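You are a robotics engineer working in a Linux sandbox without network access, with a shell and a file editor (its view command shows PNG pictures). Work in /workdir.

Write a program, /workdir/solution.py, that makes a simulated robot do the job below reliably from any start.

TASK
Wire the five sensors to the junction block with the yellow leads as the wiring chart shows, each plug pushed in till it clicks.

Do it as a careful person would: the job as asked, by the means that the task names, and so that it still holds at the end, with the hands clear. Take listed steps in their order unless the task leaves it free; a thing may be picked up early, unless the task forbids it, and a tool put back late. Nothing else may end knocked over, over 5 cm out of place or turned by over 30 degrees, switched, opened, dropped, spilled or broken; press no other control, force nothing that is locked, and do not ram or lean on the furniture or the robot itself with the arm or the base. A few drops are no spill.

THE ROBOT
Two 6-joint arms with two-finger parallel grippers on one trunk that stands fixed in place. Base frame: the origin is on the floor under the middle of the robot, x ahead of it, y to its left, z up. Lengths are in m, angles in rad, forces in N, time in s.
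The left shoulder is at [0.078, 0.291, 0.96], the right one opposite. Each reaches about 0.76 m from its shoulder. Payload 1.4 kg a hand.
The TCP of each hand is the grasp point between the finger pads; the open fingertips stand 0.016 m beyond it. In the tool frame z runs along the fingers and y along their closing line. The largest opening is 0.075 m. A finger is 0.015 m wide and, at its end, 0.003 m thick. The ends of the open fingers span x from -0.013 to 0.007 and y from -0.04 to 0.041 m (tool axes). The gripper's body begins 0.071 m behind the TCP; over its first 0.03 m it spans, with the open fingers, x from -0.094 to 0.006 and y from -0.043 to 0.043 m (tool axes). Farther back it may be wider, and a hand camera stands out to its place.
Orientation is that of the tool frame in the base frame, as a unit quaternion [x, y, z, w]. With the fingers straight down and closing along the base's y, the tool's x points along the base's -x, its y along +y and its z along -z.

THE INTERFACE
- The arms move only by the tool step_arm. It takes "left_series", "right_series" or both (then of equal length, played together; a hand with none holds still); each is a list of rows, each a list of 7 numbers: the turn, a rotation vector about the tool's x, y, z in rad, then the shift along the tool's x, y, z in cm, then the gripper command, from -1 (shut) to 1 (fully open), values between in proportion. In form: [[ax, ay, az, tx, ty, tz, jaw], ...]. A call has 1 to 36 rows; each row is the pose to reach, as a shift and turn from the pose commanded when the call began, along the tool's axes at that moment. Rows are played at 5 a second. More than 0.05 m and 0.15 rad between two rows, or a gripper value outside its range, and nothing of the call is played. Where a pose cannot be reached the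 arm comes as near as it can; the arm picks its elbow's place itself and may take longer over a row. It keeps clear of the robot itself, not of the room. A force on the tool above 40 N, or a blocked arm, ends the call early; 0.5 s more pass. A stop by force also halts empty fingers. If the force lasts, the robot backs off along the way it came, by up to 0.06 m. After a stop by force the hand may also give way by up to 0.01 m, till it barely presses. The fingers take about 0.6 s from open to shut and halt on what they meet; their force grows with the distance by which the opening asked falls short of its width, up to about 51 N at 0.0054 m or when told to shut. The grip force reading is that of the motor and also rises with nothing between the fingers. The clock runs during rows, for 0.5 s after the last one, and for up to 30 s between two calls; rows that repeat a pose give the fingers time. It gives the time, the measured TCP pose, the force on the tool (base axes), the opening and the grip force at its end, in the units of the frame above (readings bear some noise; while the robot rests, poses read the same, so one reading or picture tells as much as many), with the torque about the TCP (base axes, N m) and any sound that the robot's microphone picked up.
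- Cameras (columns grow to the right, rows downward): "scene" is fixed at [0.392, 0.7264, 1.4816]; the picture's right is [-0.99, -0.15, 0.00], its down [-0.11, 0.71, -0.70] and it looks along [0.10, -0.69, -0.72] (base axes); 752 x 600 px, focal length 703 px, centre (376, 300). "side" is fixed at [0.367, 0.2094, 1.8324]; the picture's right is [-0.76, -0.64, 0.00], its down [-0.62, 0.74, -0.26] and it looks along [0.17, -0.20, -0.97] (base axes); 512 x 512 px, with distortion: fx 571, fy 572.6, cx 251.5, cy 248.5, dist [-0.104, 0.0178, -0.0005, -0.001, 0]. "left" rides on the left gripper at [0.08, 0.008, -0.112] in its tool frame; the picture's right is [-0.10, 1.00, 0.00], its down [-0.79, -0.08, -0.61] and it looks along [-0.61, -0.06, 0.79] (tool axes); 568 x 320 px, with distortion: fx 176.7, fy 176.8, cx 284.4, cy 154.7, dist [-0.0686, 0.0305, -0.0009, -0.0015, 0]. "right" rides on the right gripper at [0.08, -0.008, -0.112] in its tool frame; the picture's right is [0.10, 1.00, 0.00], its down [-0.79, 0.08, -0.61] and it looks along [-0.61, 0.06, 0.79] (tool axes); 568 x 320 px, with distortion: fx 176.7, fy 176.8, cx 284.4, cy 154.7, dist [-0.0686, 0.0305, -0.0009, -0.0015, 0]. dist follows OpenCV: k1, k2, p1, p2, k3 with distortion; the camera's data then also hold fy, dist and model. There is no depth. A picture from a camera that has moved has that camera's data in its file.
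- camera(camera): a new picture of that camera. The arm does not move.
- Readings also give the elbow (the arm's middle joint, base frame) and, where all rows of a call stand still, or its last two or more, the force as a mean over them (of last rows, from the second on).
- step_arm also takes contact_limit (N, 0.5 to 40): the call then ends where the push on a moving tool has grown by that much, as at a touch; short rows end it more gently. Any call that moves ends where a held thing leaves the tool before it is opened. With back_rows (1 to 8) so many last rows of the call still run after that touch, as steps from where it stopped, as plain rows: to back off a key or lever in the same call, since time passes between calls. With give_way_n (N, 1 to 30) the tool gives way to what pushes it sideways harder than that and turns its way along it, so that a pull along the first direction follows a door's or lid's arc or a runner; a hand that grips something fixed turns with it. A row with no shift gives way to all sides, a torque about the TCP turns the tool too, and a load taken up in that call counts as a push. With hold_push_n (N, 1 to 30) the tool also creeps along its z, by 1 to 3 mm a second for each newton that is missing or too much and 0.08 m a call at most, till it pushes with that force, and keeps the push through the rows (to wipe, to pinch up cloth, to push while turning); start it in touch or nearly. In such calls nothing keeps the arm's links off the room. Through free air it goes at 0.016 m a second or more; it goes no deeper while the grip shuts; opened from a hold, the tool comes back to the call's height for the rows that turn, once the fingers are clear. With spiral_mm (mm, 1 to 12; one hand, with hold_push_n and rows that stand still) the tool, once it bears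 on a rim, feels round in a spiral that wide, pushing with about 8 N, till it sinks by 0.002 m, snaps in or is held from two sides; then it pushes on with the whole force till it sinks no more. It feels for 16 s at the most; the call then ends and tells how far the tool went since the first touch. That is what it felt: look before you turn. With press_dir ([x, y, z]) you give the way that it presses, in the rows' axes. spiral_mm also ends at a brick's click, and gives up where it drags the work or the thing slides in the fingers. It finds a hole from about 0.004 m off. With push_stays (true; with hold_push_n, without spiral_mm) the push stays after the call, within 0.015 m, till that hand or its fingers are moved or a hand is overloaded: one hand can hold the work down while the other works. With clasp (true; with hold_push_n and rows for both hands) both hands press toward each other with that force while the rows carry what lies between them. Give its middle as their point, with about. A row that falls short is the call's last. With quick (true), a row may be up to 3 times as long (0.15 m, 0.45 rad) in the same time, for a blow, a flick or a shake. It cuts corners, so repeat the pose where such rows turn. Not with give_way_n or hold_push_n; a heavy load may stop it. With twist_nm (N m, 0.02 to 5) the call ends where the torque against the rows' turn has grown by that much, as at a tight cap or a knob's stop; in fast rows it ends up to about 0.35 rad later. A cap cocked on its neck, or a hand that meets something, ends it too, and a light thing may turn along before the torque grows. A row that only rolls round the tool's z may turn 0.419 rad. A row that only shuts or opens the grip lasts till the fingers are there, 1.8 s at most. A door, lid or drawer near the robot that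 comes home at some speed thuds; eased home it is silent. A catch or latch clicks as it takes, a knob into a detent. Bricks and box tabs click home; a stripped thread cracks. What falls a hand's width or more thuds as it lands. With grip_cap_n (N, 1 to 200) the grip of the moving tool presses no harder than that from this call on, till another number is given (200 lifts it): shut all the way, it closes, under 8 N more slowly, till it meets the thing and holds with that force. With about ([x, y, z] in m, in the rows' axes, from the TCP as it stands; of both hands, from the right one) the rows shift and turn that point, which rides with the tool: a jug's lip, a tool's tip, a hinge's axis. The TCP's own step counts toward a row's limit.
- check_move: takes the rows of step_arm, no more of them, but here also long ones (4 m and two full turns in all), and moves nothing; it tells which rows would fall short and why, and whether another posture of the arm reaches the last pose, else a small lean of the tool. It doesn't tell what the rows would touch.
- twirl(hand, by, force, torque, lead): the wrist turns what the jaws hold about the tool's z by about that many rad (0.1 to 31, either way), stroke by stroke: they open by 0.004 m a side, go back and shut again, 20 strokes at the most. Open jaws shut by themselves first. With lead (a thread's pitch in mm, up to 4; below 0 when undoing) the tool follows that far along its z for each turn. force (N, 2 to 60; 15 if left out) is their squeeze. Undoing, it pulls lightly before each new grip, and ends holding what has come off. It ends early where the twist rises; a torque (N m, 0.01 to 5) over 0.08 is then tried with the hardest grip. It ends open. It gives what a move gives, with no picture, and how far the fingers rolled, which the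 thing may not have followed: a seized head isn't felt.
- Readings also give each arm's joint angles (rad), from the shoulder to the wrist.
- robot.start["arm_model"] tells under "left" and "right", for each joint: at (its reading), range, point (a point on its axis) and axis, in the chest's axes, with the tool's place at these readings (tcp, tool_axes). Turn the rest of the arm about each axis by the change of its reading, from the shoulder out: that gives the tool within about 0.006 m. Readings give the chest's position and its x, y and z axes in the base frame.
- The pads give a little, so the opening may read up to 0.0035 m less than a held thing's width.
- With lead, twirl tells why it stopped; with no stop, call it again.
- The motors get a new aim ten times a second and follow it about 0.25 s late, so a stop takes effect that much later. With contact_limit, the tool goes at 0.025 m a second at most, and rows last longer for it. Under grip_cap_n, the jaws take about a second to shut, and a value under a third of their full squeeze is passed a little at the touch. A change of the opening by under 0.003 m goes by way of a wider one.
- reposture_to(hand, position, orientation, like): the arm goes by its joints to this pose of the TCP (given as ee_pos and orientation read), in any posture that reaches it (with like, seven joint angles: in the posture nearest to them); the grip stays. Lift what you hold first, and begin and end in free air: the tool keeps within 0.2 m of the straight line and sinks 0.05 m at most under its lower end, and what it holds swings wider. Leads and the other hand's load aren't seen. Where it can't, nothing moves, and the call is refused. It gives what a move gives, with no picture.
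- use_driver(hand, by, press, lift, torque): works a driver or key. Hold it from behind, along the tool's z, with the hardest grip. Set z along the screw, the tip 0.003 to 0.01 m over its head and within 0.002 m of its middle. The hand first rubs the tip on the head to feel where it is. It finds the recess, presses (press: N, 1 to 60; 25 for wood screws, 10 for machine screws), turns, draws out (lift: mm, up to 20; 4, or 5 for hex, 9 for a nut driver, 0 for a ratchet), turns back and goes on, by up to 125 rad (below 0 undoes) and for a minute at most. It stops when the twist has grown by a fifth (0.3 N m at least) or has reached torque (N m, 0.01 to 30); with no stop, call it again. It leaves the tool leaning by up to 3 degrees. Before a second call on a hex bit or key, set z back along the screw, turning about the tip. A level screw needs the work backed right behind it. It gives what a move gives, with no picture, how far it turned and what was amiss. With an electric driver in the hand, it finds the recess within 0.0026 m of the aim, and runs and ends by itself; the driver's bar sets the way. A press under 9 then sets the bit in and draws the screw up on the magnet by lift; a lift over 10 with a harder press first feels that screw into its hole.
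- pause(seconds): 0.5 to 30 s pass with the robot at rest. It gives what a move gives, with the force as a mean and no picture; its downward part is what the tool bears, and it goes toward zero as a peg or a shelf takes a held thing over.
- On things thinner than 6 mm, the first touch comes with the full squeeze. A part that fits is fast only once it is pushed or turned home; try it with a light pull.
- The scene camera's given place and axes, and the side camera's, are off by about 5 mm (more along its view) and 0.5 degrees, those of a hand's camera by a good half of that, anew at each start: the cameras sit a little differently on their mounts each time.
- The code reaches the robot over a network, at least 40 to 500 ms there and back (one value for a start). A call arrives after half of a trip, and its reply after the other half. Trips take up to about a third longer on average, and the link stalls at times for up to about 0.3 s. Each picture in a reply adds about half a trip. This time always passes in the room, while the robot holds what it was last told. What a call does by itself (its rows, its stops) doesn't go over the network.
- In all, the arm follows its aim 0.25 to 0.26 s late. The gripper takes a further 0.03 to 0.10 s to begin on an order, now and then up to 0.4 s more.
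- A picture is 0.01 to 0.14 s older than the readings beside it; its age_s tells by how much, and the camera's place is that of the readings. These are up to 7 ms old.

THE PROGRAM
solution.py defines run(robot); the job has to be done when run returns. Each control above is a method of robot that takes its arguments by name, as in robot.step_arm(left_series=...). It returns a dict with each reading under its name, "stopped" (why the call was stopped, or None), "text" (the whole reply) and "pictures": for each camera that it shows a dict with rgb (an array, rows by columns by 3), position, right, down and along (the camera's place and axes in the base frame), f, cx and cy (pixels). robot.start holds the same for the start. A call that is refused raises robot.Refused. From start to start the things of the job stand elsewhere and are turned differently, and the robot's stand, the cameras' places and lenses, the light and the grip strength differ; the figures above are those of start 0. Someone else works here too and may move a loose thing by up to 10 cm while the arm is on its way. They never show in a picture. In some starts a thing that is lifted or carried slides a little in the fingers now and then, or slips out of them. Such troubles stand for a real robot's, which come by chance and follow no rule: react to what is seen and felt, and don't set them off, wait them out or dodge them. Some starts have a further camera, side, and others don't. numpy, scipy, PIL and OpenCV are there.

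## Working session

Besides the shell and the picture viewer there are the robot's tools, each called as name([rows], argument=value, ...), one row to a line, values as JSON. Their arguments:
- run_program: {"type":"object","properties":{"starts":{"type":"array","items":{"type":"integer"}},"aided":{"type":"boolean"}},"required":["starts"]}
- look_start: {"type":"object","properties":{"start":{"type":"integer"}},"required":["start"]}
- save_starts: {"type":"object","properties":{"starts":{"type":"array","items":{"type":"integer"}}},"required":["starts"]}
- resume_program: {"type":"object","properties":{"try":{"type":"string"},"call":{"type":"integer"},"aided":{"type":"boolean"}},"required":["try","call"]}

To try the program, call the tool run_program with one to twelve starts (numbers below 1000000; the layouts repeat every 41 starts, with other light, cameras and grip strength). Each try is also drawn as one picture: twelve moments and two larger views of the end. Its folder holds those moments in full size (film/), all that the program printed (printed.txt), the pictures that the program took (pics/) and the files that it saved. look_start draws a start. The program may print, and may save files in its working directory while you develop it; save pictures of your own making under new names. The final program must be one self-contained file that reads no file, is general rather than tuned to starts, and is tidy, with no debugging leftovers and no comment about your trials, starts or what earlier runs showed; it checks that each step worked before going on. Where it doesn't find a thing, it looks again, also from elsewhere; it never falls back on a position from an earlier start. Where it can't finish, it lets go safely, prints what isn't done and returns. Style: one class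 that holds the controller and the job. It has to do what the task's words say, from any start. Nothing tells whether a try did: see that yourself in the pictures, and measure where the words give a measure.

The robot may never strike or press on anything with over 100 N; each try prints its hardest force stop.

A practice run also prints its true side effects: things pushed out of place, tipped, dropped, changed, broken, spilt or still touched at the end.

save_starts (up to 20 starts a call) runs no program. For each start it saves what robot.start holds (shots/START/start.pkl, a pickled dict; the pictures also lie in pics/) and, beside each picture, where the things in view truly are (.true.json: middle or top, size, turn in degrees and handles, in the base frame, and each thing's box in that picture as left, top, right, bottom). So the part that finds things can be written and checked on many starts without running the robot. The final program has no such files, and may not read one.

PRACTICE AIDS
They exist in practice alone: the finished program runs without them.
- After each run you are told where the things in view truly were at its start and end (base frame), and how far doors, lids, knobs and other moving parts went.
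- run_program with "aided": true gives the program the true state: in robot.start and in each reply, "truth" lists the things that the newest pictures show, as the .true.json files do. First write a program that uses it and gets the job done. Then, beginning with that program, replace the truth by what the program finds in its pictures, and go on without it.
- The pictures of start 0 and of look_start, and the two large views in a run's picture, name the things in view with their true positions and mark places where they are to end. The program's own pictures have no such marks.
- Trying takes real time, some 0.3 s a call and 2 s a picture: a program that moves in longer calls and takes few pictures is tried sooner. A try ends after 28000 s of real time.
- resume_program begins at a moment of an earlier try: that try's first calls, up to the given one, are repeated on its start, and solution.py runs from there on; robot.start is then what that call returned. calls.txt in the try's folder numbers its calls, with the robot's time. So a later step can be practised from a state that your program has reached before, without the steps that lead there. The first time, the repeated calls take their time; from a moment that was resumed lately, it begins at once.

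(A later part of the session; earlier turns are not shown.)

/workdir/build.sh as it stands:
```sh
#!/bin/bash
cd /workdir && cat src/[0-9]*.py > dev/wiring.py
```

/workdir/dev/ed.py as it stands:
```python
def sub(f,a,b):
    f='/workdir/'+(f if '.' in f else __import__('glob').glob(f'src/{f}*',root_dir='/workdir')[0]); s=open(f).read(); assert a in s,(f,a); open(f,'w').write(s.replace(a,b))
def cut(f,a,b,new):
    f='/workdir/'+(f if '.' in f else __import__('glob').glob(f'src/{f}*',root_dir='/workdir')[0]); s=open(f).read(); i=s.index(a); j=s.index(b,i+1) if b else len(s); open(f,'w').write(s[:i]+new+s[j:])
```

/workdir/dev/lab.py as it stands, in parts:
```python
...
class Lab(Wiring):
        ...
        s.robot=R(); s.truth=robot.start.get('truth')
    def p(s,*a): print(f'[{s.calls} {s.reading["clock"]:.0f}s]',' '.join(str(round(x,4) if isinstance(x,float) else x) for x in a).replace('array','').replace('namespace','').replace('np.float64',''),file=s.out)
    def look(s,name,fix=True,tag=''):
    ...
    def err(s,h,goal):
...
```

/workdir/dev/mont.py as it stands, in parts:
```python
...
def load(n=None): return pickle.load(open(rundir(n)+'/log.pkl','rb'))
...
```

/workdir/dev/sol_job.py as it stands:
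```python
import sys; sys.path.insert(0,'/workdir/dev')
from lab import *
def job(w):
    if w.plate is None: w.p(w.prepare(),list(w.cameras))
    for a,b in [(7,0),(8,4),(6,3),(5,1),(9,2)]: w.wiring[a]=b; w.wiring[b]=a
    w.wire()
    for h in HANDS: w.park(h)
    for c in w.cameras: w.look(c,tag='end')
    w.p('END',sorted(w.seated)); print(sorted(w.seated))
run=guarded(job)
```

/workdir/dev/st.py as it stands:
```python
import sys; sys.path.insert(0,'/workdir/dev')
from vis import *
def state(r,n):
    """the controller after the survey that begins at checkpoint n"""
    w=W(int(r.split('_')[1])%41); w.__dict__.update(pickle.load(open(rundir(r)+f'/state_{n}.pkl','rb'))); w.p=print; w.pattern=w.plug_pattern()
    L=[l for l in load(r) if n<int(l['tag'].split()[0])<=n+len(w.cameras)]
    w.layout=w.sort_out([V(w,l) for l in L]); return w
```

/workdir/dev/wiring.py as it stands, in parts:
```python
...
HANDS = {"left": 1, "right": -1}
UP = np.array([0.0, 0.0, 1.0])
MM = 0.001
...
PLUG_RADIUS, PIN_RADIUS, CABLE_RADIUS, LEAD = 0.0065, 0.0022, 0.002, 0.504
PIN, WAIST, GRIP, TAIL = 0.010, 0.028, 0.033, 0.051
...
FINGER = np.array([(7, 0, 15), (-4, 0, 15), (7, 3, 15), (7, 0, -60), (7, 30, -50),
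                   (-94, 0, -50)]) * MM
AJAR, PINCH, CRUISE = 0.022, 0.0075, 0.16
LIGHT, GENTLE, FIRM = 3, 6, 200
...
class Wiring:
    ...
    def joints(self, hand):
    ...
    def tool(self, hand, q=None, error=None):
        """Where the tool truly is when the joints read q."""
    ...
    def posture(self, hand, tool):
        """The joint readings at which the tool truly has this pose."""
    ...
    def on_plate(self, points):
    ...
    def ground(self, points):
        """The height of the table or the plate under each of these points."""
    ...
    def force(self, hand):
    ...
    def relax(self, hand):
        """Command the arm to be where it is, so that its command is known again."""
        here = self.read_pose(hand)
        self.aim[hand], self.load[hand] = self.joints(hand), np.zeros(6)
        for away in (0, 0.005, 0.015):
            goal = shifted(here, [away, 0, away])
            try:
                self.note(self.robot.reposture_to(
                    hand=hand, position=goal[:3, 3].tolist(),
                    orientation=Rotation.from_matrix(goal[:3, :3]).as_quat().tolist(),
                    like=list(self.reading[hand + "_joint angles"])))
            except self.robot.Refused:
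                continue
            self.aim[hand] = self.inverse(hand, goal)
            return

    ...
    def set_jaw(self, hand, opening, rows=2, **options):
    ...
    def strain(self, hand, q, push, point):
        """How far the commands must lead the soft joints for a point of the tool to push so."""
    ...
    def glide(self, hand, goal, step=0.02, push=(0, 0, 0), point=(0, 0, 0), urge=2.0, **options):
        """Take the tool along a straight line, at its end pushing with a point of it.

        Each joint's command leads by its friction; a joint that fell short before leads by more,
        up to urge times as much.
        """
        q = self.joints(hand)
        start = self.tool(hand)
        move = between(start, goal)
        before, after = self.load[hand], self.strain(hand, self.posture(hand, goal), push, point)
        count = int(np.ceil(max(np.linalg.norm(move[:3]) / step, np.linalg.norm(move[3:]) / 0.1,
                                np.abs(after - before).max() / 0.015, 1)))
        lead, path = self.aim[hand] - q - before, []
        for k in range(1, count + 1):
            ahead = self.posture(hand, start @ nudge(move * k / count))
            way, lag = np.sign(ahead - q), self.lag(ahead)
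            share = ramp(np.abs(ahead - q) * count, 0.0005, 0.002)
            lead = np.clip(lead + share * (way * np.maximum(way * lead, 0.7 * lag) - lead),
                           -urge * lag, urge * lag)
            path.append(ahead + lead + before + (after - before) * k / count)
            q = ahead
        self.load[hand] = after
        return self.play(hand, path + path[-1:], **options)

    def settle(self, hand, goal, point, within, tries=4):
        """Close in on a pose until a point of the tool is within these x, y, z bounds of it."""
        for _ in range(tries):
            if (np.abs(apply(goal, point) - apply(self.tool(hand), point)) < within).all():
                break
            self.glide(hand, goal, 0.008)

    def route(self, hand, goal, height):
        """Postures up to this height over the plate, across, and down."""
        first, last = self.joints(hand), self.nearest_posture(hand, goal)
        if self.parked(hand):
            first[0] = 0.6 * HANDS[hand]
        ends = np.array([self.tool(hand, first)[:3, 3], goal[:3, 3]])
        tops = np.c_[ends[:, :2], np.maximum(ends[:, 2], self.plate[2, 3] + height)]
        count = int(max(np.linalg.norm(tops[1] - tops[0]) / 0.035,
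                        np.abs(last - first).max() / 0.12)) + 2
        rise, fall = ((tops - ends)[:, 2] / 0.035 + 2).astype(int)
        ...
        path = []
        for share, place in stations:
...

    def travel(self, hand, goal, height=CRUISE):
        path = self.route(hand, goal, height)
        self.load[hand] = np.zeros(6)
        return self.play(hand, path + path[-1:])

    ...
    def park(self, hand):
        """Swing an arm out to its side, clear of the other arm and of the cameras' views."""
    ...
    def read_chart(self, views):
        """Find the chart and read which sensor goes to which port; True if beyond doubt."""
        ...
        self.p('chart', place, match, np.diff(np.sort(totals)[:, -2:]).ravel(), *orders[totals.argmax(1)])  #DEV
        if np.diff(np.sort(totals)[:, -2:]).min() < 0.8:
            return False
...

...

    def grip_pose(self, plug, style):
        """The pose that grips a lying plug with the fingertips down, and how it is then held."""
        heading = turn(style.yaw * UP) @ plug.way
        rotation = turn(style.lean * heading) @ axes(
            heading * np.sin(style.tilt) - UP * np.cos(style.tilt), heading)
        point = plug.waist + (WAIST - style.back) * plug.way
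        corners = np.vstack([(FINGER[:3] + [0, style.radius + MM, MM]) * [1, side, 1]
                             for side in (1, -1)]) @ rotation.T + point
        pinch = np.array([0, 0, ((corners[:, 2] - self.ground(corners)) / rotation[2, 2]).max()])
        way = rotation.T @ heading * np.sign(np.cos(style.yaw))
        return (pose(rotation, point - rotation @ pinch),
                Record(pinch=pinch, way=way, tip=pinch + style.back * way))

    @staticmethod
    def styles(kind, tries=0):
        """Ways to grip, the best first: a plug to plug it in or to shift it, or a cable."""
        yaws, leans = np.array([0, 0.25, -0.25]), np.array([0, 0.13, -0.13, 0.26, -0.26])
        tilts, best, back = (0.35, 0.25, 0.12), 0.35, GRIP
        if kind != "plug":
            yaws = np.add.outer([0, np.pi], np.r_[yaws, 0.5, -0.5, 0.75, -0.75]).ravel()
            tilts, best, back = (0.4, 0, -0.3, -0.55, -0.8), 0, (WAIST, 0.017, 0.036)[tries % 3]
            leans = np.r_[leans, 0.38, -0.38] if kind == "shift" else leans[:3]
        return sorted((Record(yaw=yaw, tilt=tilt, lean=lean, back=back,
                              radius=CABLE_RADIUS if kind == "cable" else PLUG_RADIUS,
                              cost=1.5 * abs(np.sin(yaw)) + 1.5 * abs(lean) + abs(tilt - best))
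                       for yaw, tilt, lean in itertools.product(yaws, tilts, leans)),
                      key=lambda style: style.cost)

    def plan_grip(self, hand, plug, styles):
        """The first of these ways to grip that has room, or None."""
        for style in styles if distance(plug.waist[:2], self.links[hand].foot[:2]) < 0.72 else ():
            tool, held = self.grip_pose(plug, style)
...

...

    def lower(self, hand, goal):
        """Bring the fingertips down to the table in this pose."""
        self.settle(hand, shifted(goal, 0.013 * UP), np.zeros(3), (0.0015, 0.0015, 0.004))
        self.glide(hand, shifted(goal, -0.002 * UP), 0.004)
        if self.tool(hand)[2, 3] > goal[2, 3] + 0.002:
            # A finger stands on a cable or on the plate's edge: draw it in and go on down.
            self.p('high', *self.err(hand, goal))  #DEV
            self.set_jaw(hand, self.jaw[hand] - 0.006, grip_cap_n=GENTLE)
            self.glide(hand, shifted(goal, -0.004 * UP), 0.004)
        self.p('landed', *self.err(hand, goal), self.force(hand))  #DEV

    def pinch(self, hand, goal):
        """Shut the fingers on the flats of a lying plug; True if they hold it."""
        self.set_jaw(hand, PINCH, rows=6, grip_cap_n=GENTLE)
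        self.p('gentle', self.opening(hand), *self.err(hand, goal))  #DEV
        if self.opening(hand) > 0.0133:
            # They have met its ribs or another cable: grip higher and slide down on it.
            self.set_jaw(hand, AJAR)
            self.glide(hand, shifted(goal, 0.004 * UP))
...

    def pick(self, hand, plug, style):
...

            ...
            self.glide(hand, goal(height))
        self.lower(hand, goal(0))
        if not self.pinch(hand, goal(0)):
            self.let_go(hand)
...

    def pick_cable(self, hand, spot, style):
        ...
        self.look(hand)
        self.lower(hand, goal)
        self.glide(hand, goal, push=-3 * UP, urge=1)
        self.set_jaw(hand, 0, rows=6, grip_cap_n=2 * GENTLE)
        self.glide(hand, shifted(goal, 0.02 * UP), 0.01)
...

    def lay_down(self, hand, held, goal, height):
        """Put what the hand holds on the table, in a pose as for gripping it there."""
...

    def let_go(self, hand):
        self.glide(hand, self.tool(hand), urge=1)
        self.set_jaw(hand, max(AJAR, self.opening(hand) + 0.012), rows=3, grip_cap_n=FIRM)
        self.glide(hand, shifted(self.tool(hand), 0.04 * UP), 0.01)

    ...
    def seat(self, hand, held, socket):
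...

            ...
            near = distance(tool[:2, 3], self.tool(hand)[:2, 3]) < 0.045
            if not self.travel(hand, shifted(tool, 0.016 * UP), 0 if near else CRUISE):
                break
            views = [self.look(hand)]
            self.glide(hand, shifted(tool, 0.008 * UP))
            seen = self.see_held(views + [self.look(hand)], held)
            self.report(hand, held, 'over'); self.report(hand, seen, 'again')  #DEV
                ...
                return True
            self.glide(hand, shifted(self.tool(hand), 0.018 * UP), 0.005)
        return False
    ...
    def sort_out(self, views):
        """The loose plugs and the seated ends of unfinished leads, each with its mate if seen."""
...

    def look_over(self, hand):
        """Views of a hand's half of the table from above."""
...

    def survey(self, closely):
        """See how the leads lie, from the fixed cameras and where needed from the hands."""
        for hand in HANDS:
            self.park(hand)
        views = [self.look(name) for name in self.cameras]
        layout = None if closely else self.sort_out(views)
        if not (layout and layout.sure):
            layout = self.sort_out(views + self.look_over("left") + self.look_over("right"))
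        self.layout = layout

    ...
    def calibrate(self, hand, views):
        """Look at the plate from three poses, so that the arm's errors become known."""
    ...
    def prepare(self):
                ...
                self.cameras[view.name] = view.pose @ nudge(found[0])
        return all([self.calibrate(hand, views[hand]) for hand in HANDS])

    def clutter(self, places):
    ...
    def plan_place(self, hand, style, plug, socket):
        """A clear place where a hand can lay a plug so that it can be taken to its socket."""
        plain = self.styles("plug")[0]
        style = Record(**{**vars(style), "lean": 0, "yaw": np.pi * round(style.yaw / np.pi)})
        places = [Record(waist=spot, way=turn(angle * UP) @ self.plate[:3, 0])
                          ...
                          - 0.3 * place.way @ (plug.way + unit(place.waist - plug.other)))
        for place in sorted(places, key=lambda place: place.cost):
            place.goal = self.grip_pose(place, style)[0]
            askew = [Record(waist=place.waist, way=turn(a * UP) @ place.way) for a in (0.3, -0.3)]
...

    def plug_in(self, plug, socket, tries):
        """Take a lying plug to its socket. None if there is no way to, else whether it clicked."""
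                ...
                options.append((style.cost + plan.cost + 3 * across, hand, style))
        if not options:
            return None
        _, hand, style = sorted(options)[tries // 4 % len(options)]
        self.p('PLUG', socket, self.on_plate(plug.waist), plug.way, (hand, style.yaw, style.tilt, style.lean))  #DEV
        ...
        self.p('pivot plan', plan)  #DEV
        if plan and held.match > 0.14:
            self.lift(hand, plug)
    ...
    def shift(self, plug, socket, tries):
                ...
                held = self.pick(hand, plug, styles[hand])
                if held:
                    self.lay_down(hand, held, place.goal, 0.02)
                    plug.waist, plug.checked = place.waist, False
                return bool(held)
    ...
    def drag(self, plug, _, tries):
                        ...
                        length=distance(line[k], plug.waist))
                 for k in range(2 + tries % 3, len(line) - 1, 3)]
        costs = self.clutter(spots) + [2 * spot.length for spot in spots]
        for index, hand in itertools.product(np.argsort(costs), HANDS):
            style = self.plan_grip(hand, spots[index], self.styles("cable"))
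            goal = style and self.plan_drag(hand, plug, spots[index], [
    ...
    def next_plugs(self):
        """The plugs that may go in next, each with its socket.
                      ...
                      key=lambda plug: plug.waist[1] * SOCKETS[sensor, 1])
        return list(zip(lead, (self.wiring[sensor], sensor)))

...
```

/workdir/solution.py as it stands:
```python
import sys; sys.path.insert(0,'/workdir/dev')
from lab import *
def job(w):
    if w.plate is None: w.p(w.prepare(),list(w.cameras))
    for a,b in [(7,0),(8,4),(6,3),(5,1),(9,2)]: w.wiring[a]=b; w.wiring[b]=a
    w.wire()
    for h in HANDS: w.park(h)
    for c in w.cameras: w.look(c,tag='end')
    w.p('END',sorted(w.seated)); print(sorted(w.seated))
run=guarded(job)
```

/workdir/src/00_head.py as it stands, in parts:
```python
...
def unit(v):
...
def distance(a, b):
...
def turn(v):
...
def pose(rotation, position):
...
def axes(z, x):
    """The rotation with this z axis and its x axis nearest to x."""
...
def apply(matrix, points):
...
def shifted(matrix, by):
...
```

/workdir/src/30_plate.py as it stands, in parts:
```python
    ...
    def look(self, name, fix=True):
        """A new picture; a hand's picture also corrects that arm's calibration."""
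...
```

```bash
cd /workdir && cat > /tmp/e6.py <<'E'
import sys; sys.path.insert(0,'/workdir/dev')
from ed import *
sub('35','.min() < 0.8:','.min() < 0.6:')
sub('20','''        self.aim[hand], self.load[hand] = self.joints(hand), np.zeros(6)
''','''        self.aim[hand] = self.joints(hand)
        self.load[hand] = self.pull[hand] = np.zeros(6)
''')
sub('20','''        self.load[hand] = np.zeros(6)
''','''        self.load[hand] = self.pull[hand] = np.zeros(6)
''')
sub('20','''        before, after = self.load[hand], self.strain(hand, self.posture(hand, goal), push, point)
''','''        before = self.load[hand]
        after = self.pull[hand] + self.strain(hand, self.posture(hand, goal), push, point)
''')
cut('20','    def settle','    def route','''    def settle(self, hand, goal, point, within, tries=4):
        """Close in on a pose until a point of the tool is within these x, y, z bounds of it.

        What the joints trail by beyond their friction is the pull of a cable, and is made up for.
        """
        for _ in range(tries):
            if (np.abs(apply(goal, point) - apply(self.tool(hand), point)) < within).all():
                break
            lag = self.lag(self.joints(hand))
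            lead = self.aim[hand] - self.joints(hand) - self.load[hand]
            pull = self.pull[hand] + lead - np.clip(lead, -1.5 * lag, 1.5 * lag)
            self.load[hand] = self.pull[hand] = np.clip(pull, -7 * lag, 7 * lag)
            self.glide(hand, goal, 0.008)

''')
cut('50','    def grip_pose','    def plan_grip','''    def grip_pose(self, plug, style):
        """The pose that grips a lying plug with the fingertips down, and how it is then held."""
        heading = turn(style.yaw * UP) @ plug.way
        rotation = turn(style.lean * heading) @ axes(
            heading * np.sin(style.tilt) - UP * np.cos(style.tilt), heading)
        point = plug.waist + (WAIST - style.back) * plug.way
        corners = np.vstack([(FINGER[:3] + [-style.toe, style.radius + MM, MM]) * [1, side, 1]
                             for side in (1, -1)]) @ rotation.T + point
        depth = ((corners[:, 2] - self.ground(corners)) / rotation[2, 2]).max()
        pinch = np.array([style.toe, 0, depth])
        way = rotation.T @ heading * np.sign(np.cos(style.yaw))
        return (pose(rotation, point - rotation @ pinch),
                Record(pinch=pinch, way=way, tip=pinch + style.back * way))

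    @staticmethod
    def styles(kind, tries=0):
        """Ways to grip, the best first: a plug to plug it in or to shift it, or a cable."""
        yaws, leans = np.array([0, 0.25, -0.25]), np.array([0, 0.13, -0.13, 0.26, -0.26])
        tilts, back, radius, toe = (0.35, 0.25, 0.12), GRIP, PLUG_RADIUS, 0
        if kind != "plug":
            yaws = np.add.outer([0, np.pi], np.linspace(-1, 1, 9)).ravel()
            tilts, back, radius, toe = (0, 0.4, -0.3, -0.55, -0.8), WAIST, CABLE_RADIUS, -0.006
        if kind == "shift":
            leans, radius = np.r_[leans, 0.38, -0.38], PLUG_RADIUS
            back = (WAIST, 0.017, 0.036)[tries % 3]
        return sorted((Record(yaw=yaw, tilt=tilt, lean=lean, back=back, radius=radius, toe=toe * tilt,
                              cost=1.5 * abs(np.sin(yaw)) + 1.5 * abs(lean) + abs(tilt - tilts[0]))
                       for yaw, tilt, lean in itertools.product(yaws, tilts, leans)),
                      key=lambda style: style.cost)

''')
sub('50','< 0.72 else ()','< 0.75 else ()')
cut('50','    def lower','    def pinch','''    def lower(self, hand, goal):
        """Bring the fingertips down in this pose till they touch the table; the pose there."""
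        self.settle(hand, shifted(goal, 0.013 * UP), np.zeros(3), (0.0015, 0.0015, 0.004))
        for depth in (0.003, 0.006, 0.009, 0.012):
            self.glide(hand, shifted(goal, -depth * UP), 0.004, urge=1.3)
            height = self.tool(hand)[2, 3] - goal[2, 3]
            if height + depth > 0.0025:
                break
        if height > 0.0025:
            # A finger stands on a cable or on the plate's edge: draw it in and go on down.
            self.p('high', *self.err(hand, goal))  #DEV
            self.glide(hand, shifted(goal, height * UP), urge=0.5)
            self.set_jaw(hand, self.jaw[hand] - 0.006, grip_cap_n=GENTLE)
            self.glide(hand, shifted(goal, -0.002 * UP), 0.003, urge=1)
        self.p('landed', *self.err(hand, goal), self.force(hand))  #DEV
        return shifted(goal, min(height, 0) * UP)

''')
sub('50','''        self.lower(hand, goal(0))
        if not self.pinch(hand, goal(0)):''','''        if not self.pinch(hand, self.lower(hand, goal(0))):''')
sub('50','''        self.lower(hand, goal)
        self.glide(hand, goal, push=-3 * UP, urge=1)
''','''        self.glide(hand, self.lower(hand, goal), push=-2 * UP, urge=1)
''')
sub('50','''            views = [self.look(hand)]
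            self.glide(hand, shifted(tool, 0.008 * UP))
''','''            views = [self.look(hand)]
            self.settle(hand, shifted(tool, 0.008 * UP), held.tip, 0.003, 2)
''')
sub('50','''            self.glide(hand, shifted(self.tool(hand), 0.018 * UP), 0.005)''','''            self.glide(hand, shifted(self.tool(hand), 0.02 * UP), 0.005)''')
sub('50','shifted(tool, 0.016 * UP), 0 if near','shifted(tool, 0.02 * UP), 0 if near')
sub('50','''    def let_go(self, hand):
''','''    def let_go(self, hand):
        self.pull[hand] = np.zeros(6)
''')
cut('70','        for place in sorted(places, key=lambda place: place.cost):\n            place.goal','    def plug_in','''        best = None
        for place in sorted(places, key=lambda place: place.cost):
            if best and best.cost < place.cost:
                break
            place.goal = self.grip_pose(place, style)[0]
            if able and self.room(hand, place.goal) > 0.004:
                grips = [self.grip_pose(Record(waist=place.waist, way=turn(a * UP) @ place.way),
                                        plain)[0] for a in (0.3, -0.3)]
                room = max(min(self.room(other, grip) for grip in grips) for other in able)
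                place.cost += 60 * max(0.005 - room, 0)
                best = place if not best or place.cost < best.cost else best
        return best

    def remote(self, plug):
        """Whether a plug lies too far out for a square grip."""
        if not plug or plug.socket is not None or self.on_plate(plug.waist)[0] < 0.15:
            return False
        square = [style for style in self.styles("shift") if abs(np.sin(style.yaw)) < 0.3]
        return not any(self.plan_grip(hand, plug, square) for hand in HANDS)

    def tow(self, hand, far):
        """Raise a held plug high over the plate, so that its lead draws its far end in."""
        foot = self.links[hand].foot
        for y in np.linspace(far.waist[1], foot[1], 20):
            place = np.array([max(self.plate[0, 3] - 0.08, 0.3), y, self.table + 0.42])
            out = unit((place - foot) * [1, 1, 0])
            goal = pose(axes(out - 0.8 * UP, -out), place)
            if self.room(hand, goal) > 0.005:
                self.p('tow', self.on_plate(far.waist), self.on_plate(place))  #DEV
                self.travel(hand, goal)
                self.look('scene', tag='tow')  #DEV
                return

''')
sub('70','''        if not options:
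            return None
        _, hand''','''        if not options or (tries < 6 and self.remote(plug.mate)):
            return None
        _, hand''')
sub('70','if plan and held.match > 0.14:','if plan and held.match > 0.14 and abs(distance(held.tip, held.pinch) - GRIP) < 0.006:')
sub('70','''                if held:
                    self.lay_down(hand, held, place.goal, 0.02)
''','''                if held and self.remote(plug.mate):
                    self.tow(hand, plug.mate)
                    self.travel(hand, shifted(place.goal, 0.2 * UP))
                if held:
                    self.lay_down(hand, held, place.goal, 0.02)
''')
sub('70','''        return list(zip(lead, (self.wiring[sensor], sensor)))''','''        return sorted(zip(lead, (self.wiring[sensor], sensor)), key=lambda end: self.remote(end[0]))''')
sub('70','''"lean": 0, "yaw": np.pi * round(style.yaw / np.pi)})''','''"lean": 0, "yaw": np.pi * round(style.yaw / np.pi),
                          "tilt": np.clip(style.tilt, -0.5, 0.4)})''')
sub('70','''                 for k in range(2 + tries % 3, len(line) - 1, 3)]
''','''                 for k in range(2 + tries % 3, len(line) - 1, 3)]
        if plug.line.cost > 14:
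            return None
''')
sub('70','''        return all([self.calibrate(hand, views[hand]) for hand in HANDS])
''','''        if not all([self.calibrate(hand, views[hand]) for hand in HANDS]):
            return False
        views = fixed + [view for hand in HANDS for view in views[hand] if view.fixed]
        return self.read_chart(views) or self.read_chart(
            views + self.look_from("left", 0.8, [0.1]) + self.look_from("right", 0.8, [0.1]))
''')
cut('60','    def look_over','    def survey','''    def look_from(self, hand, tilt, asides):
        """Views from a hand over the plate at these distances from its middle."""
        views, self.jaw[hand] = [], 0.075
        for y in asides:
            place = apply(self.plate, [0.04 + 0.1 * tilt, y * HANDS[hand], CRUISE])
            self.travel(hand, pose(axes((np.sin(tilt), 0, -np.cos(tilt)), (-1, 0, 0)), place))
            views.append(self.look(hand))
        self.park(hand)
        return views

''')
sub('60','''            layout = self.sort_out(views + self.look_over("left") + self.look_over("right"))
''','''            for hand in HANDS:
                views += self.look_from(hand, 0.1, [0.32, 0.1])
            layout = self.sort_out(views)
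''')
sub('dev/sol_job.py','''    for a,b in [(7,0),(8,4),(6,3),(5,1),(9,2)]: w.wiring[a]=b; w.wiring[b]=a
''','''    if w.chart is None: w.read_chart([w.look('scene')])
''')
E
python3 /tmp/e6.py && ./build.sh && cat > /tmp/v.py <<'E'
import sys; sys.path.insert(0,'/workdir/dev')
from st import *
w=state('26_6',407); (plug,s),=w.next_plugs(); w.read_chart(w.layout.views); t=time.time()
st=w.plan_grip('left',plug,w.styles('shift')); p=w.plan_place('left',st,plug,s); print(st,w.on_plate(p.waist),p.way,p.cost,time.time()-t)
for e in w.layout.ends:
    if e.real and e.socket is None: print(w.on_plate(e.waist),w.remote(e),[w.plan_grip(h,e,w.styles('shift')) for h in HANDS],time.time()-t)
line=plug.line.points
for k in range(2,27,6):
    sp=Record(waist=line[k],way=unit(line[k-1]-line[k+1]),length=distance(line[k],plug.waist)); print(k,[w.plan_grip(h,sp,w.styles('cable')) for h in HANDS])
E
python3 /tmp/v.py | sed 's/np.float64//g;s/namespace//g'; sed 's#run=guarded(job)#run=guarded(job,"/workdir/runs/026_start6/state_407.pkl")#' dev/sol_job.py > solution.py
```

```text
chart [ 0.3396 -0.0194 -0.0132] 0.7703944303616151 [3.0043 2.7881] [4 3 2 1 0] [2 4 0 3 1]
(yaw=(3.641592653589793), tilt=0.4, lean=(0.38), back=0.028, radius=0.0065, toe=-0.0024000000000000002, cost=(1.6891383079063043)) [ 0.11    0.12   -0.0255] [0.0003 1.     0.    ] 3.5911836330252536 0.7768266201019287
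[ 0.2601 -0.3    -0.0255] True [None, (yaw=(-0.5), tilt=-0.8, lean=(0.26), back=0.028, radius=0.0065, toe=0.0048000000000000004, cost=(1.9091383079063047))] 1.022693395614624
[ 0.2101  0.1224 -0.0255] False [(yaw=(3.641592653589793), tilt=0.4, lean=(0.38), back=0.028, radius=0.0065, toe=-0.0024000000000000002, cost=(1.6891383079063043)), None] 1.3641927242279053
[ 0.3269  0.2354 -0.0255] True [None, None] 1.6130664348602295
2 [None, None]
8 [None, None]
14 [None, None]
20 [None, None]
26 [None, (yaw=(0.0), tilt=0.4, lean=(-0.13), back=0.028, radius=0.002, toe=-0.0024000000000000002, cost=(0.595))]
```

```bash
cd /workdir && cat solution.py && cat dev/sol_job.py && cat build.sh && wc -l src/*.py && cat dev/lab.py
```

```text
import sys; sys.path.insert(0,'/workdir/dev')
from lab import *
def job(w):
    if w.plate is None: w.p(w.prepare(),list(w.cameras))
    if w.chart is None: w.read_chart([w.look('scene')])
    w.wire()
    for h in HANDS: w.park(h)
    for c in w.cameras: w.look(c,tag='end')
    w.p('END',sorted(w.seated)); print(sorted(w.seated))
run=guarded(job,"/workdir/runs/026_start6/state_407.pkl")
import sys; sys.path.insert(0,'/workdir/dev')
from lab import *
def job(w):
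    if w.plate is None: w.p(w.prepare(),list(w.cameras))
    if w.chart is None: w.read_chart([w.look('scene')])
    w.wire()
    for h in HANDS: w.park(h)
    for c in w.cameras: w.look(c,tag='end')
    w.p('END',sorted(w.seated)); print(sorted(w.seated))
run=guarded(job)
#!/bin/bash
cd /workdir && cat src/[0-9]*.py > dev/wiring.py
  184 src/00_head.py
   94 src/10_kin.py
   65 src/15_clear.py
  144 src/20_move.py
  236 src/30_plate.py
   65 src/35_chart.py
  136 src/40_plug.py
   75 src/45_held.py
  288 src/50_hand.py
   97 src/60_survey.py
  234 src/70_job.py
 1618 total
import sys, pickle, os, time
sys.path.insert(0,'/workdir/dev')
from wiring import *
np.set_printoptions(precision=4,suppress=True,linewidth=170)
def true_plate(P): return pose(np.eye(3),[0.265+0.05*round((P[0,3]-0.265)/0.05),0.04+0.05*round((P[1,3]-0.04)/0.05),0.772])
class Lab(Wiring):
    """development wrapper: logs, checkpoints"""
    def __init__(s,robot,state=None):
        s.out=open('out.txt','w',buffering=1); s.log=[]
        if state:
            super().__init__(Record(start=pickle.load(open('/workdir/shots/0/start.pkl','rb')))); s.__dict__.update(pickle.load(open(state,'rb'))); s.robot=robot; s.pattern=s.plug_pattern()
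            s.reading.update({k:v for k,v in robot.start.items()})
        else: super().__init__(robot); s.calls=0
        outer=s
        class R:
            start=robot.start; Refused=robot.Refused
            def __getattr__(_,n):
                f=getattr(robot,n)
                def g(**kw):
                    outer.calls+=1; r=f(**kw)
                    if 'truth' in r: outer.truth=r['truth']
                    if n!='camera':
                        for l in r['text'].split('\n'):
                            if l.strip() and not l.startswith(('left_','right_','chest','clock','left joints','right joints','stops so')): outer.p('   >>',n,l)
                    return r
                return g
        s.robot=R(); s.truth=robot.start.get('truth')
    def p(s,*a): print(f'[{s.calls} {s.reading["clock"]:.0f}s]',' '.join(str(round(x,4) if isinstance(x,float) else x) for x in a).replace('array','').replace('namespace','').replace('np.float64',''),file=s.out)
    def look(s,name,fix=True,tag=''):
        e0=s.tool(name) if name in HANDS else None; v=super().look(name,fix)
        if fix and name in HANDS and (not v.fixed or np.abs(s.err(name,e0)[0]).max()>4): s.p('look',name,v.fixed,np.round(v.support),*s.err(name,e0))
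        s.log.append(dict(cam=name,tag=f'{s.calls} {tag}',pic=dict(rgb=v.rgb.astype(np.uint8)),view={k:x for k,x in v.__dict__.items() if k not in('rgb','maps')},plate=s.plate,truth=s.truth,seated=set(s.seated),
                     tool={h:s.tool(h) for h in HANDS},error={h:s.error[h].copy() for h in HANDS},r={k:x for k,x in s.reading.items() if k not in('pictures','arm_model','truth')}))
        return v
    def survey(s,closely):
        for h in HANDS: s.park(h)
        s.checkpoint(); super().survey(closely)
    def sort_out(s,views):
        t=time.time(); lay=super().sort_out(views)
        if lay: s.p('survey',len(views),'sure' if lay.sure else 'UNSURE',s.judge(lay,[l['truth'] for l in s.log[-len(views):] if l['truth']]),f'{time.time()-t:.0f}s')
        else: s.p('survey none')
        return lay
    def judge(s,lay,truths):
        """compare a layout with the truth"""
        P={}
        for k,tr in enumerate(truths):
            s.truth=tr; lead=None; n=0
            for t in tr:
                if t['name']=='sensor lead': lead=np.array(t['centre']); n=0
                if t['name']=='sensor plug':
                    n+=1; c=apply(s.own(),t['centre']); key=next((q for q in P if distance(q,c)<0.004),tuple(c))
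                    if P.get(key) is None: P[key]=lead if n<3 else None
        out=[]
        def near(e):
            c=e.waist+(0.013*UP if e.socket is not None else 0.0055*e.way); q=min(P,key=lambda q:distance(q,c)); return q if distance(q,c)<0.014 else None
        for i,e in enumerate(lay.ends):
            xy='%.0f,%.0f'%tuple(1000*s.on_plate(e.waist)[:2])
            if e.socket is not None: out.append(f'margin {e.margin:.0f}')
            elif e.real and (e.doubt>8 or not e.mate): out.append(f'{xy}:m{e.match:.2f}l{e.line.cost:.0f}'+('' if e.mate else ' single'))
            if P and e.real:
                a=near(e)
                if a is None: out.append(f'FALSE {xy}')
                elif e.mate and near(e.mate) and id(e)<id(e.mate):
                    la,lb=P[a],P[near(e.mate)]
                    if la is not None and lb is not None and distance(la,lb)>0.004: out.append(('NOTE WRONGMATE' if e.tied or e.socket is not None else 'swap')+f' {xy} {e.margin:.0f}')
        return ' '.join(out)
    def checkpoint(s,name=None):
        pickle.dump({k:({a:b for a,b in v.items() if a!='pictures'} if k=='reading' else Record(**{**vars(v),'views':[]}) if k=='layout' and v else v) for k,v in s.__dict__.items() if k not in('out','log','robot')},open(f'state_{s.calls}.pkl','wb')); s.p('CHECKPOINT',name)
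    def save(s): pickle.dump(s.log,open('log.pkl','wb'))
    def tplugs(s): return [t for t in s.truth if t['name']=='sensor plug']
    def tnear(s,p):
        t=min(s.tplugs(),key=lambda t:np.linalg.norm(np.subtract(t['centre'],p))); return np.array(t['centre']),t['tilt'],t['yaw']
    def own(s): return s.plate@np.linalg.inv(true_plate(s.plate))
    def tleads(s):
        L=[]
        for t in s.truth:
            if t['name']=='sensor lead' or (t['name']=='sensor plug' and (not L or len(L[-1])==2)): L.append([])
            if t['name']=='sensor plug': L[-1].append(Record(c=apply(s.own(),t['centre']),tilt=t['tilt']))
        return L
    def report(s,h,held,tag):
        T=s.tool(h); c=held.tip-0.0225*held.way; out=''
        P=[p for l in s.tleads() for p in l if np.linalg.norm(p.c-apply(T,c))<0.02] if s.truth else []
        if P: out=f'err {np.round(1000*(apply(np.linalg.inv(T),P[0].c)-c),1)} tilt {P[0].tilt} at {np.round(1000*s.on_plate(P[0].c),1)}'
        s.p(tag,'est',np.round(held.tip*1000,1),round(np.degrees(np.arctan2(held.way[0],held.way[2]))),round(getattr(held,'match',0),2),'tilt',round(np.degrees(np.arccos(-T[2,:3]@held.way))),out)
    def err(s,h,goal):
        t=s.tool(h); return np.round((t[:3,3]-goal[:3,3])*1000,1),np.round(np.degrees(Rotation.from_matrix(t[:3,:3]@goal[:3,:3].T).as_rotvec()),1)
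    def go(s,h,goal,**kw):
        q=s.posture(h,goal)
        if s.margin(h,q)<0: s.p('MARGIN',s.margin(h,q),q)
        return s.play(h,[q],**kw)
def guarded(f,state=None):
    def run(robot):
        w=Lab(robot,state)
        try: f(w)
        except Exception:
            import traceback; w.p(traceback.format_exc()); print(traceback.format_exc())
        w.save()
    return run
```

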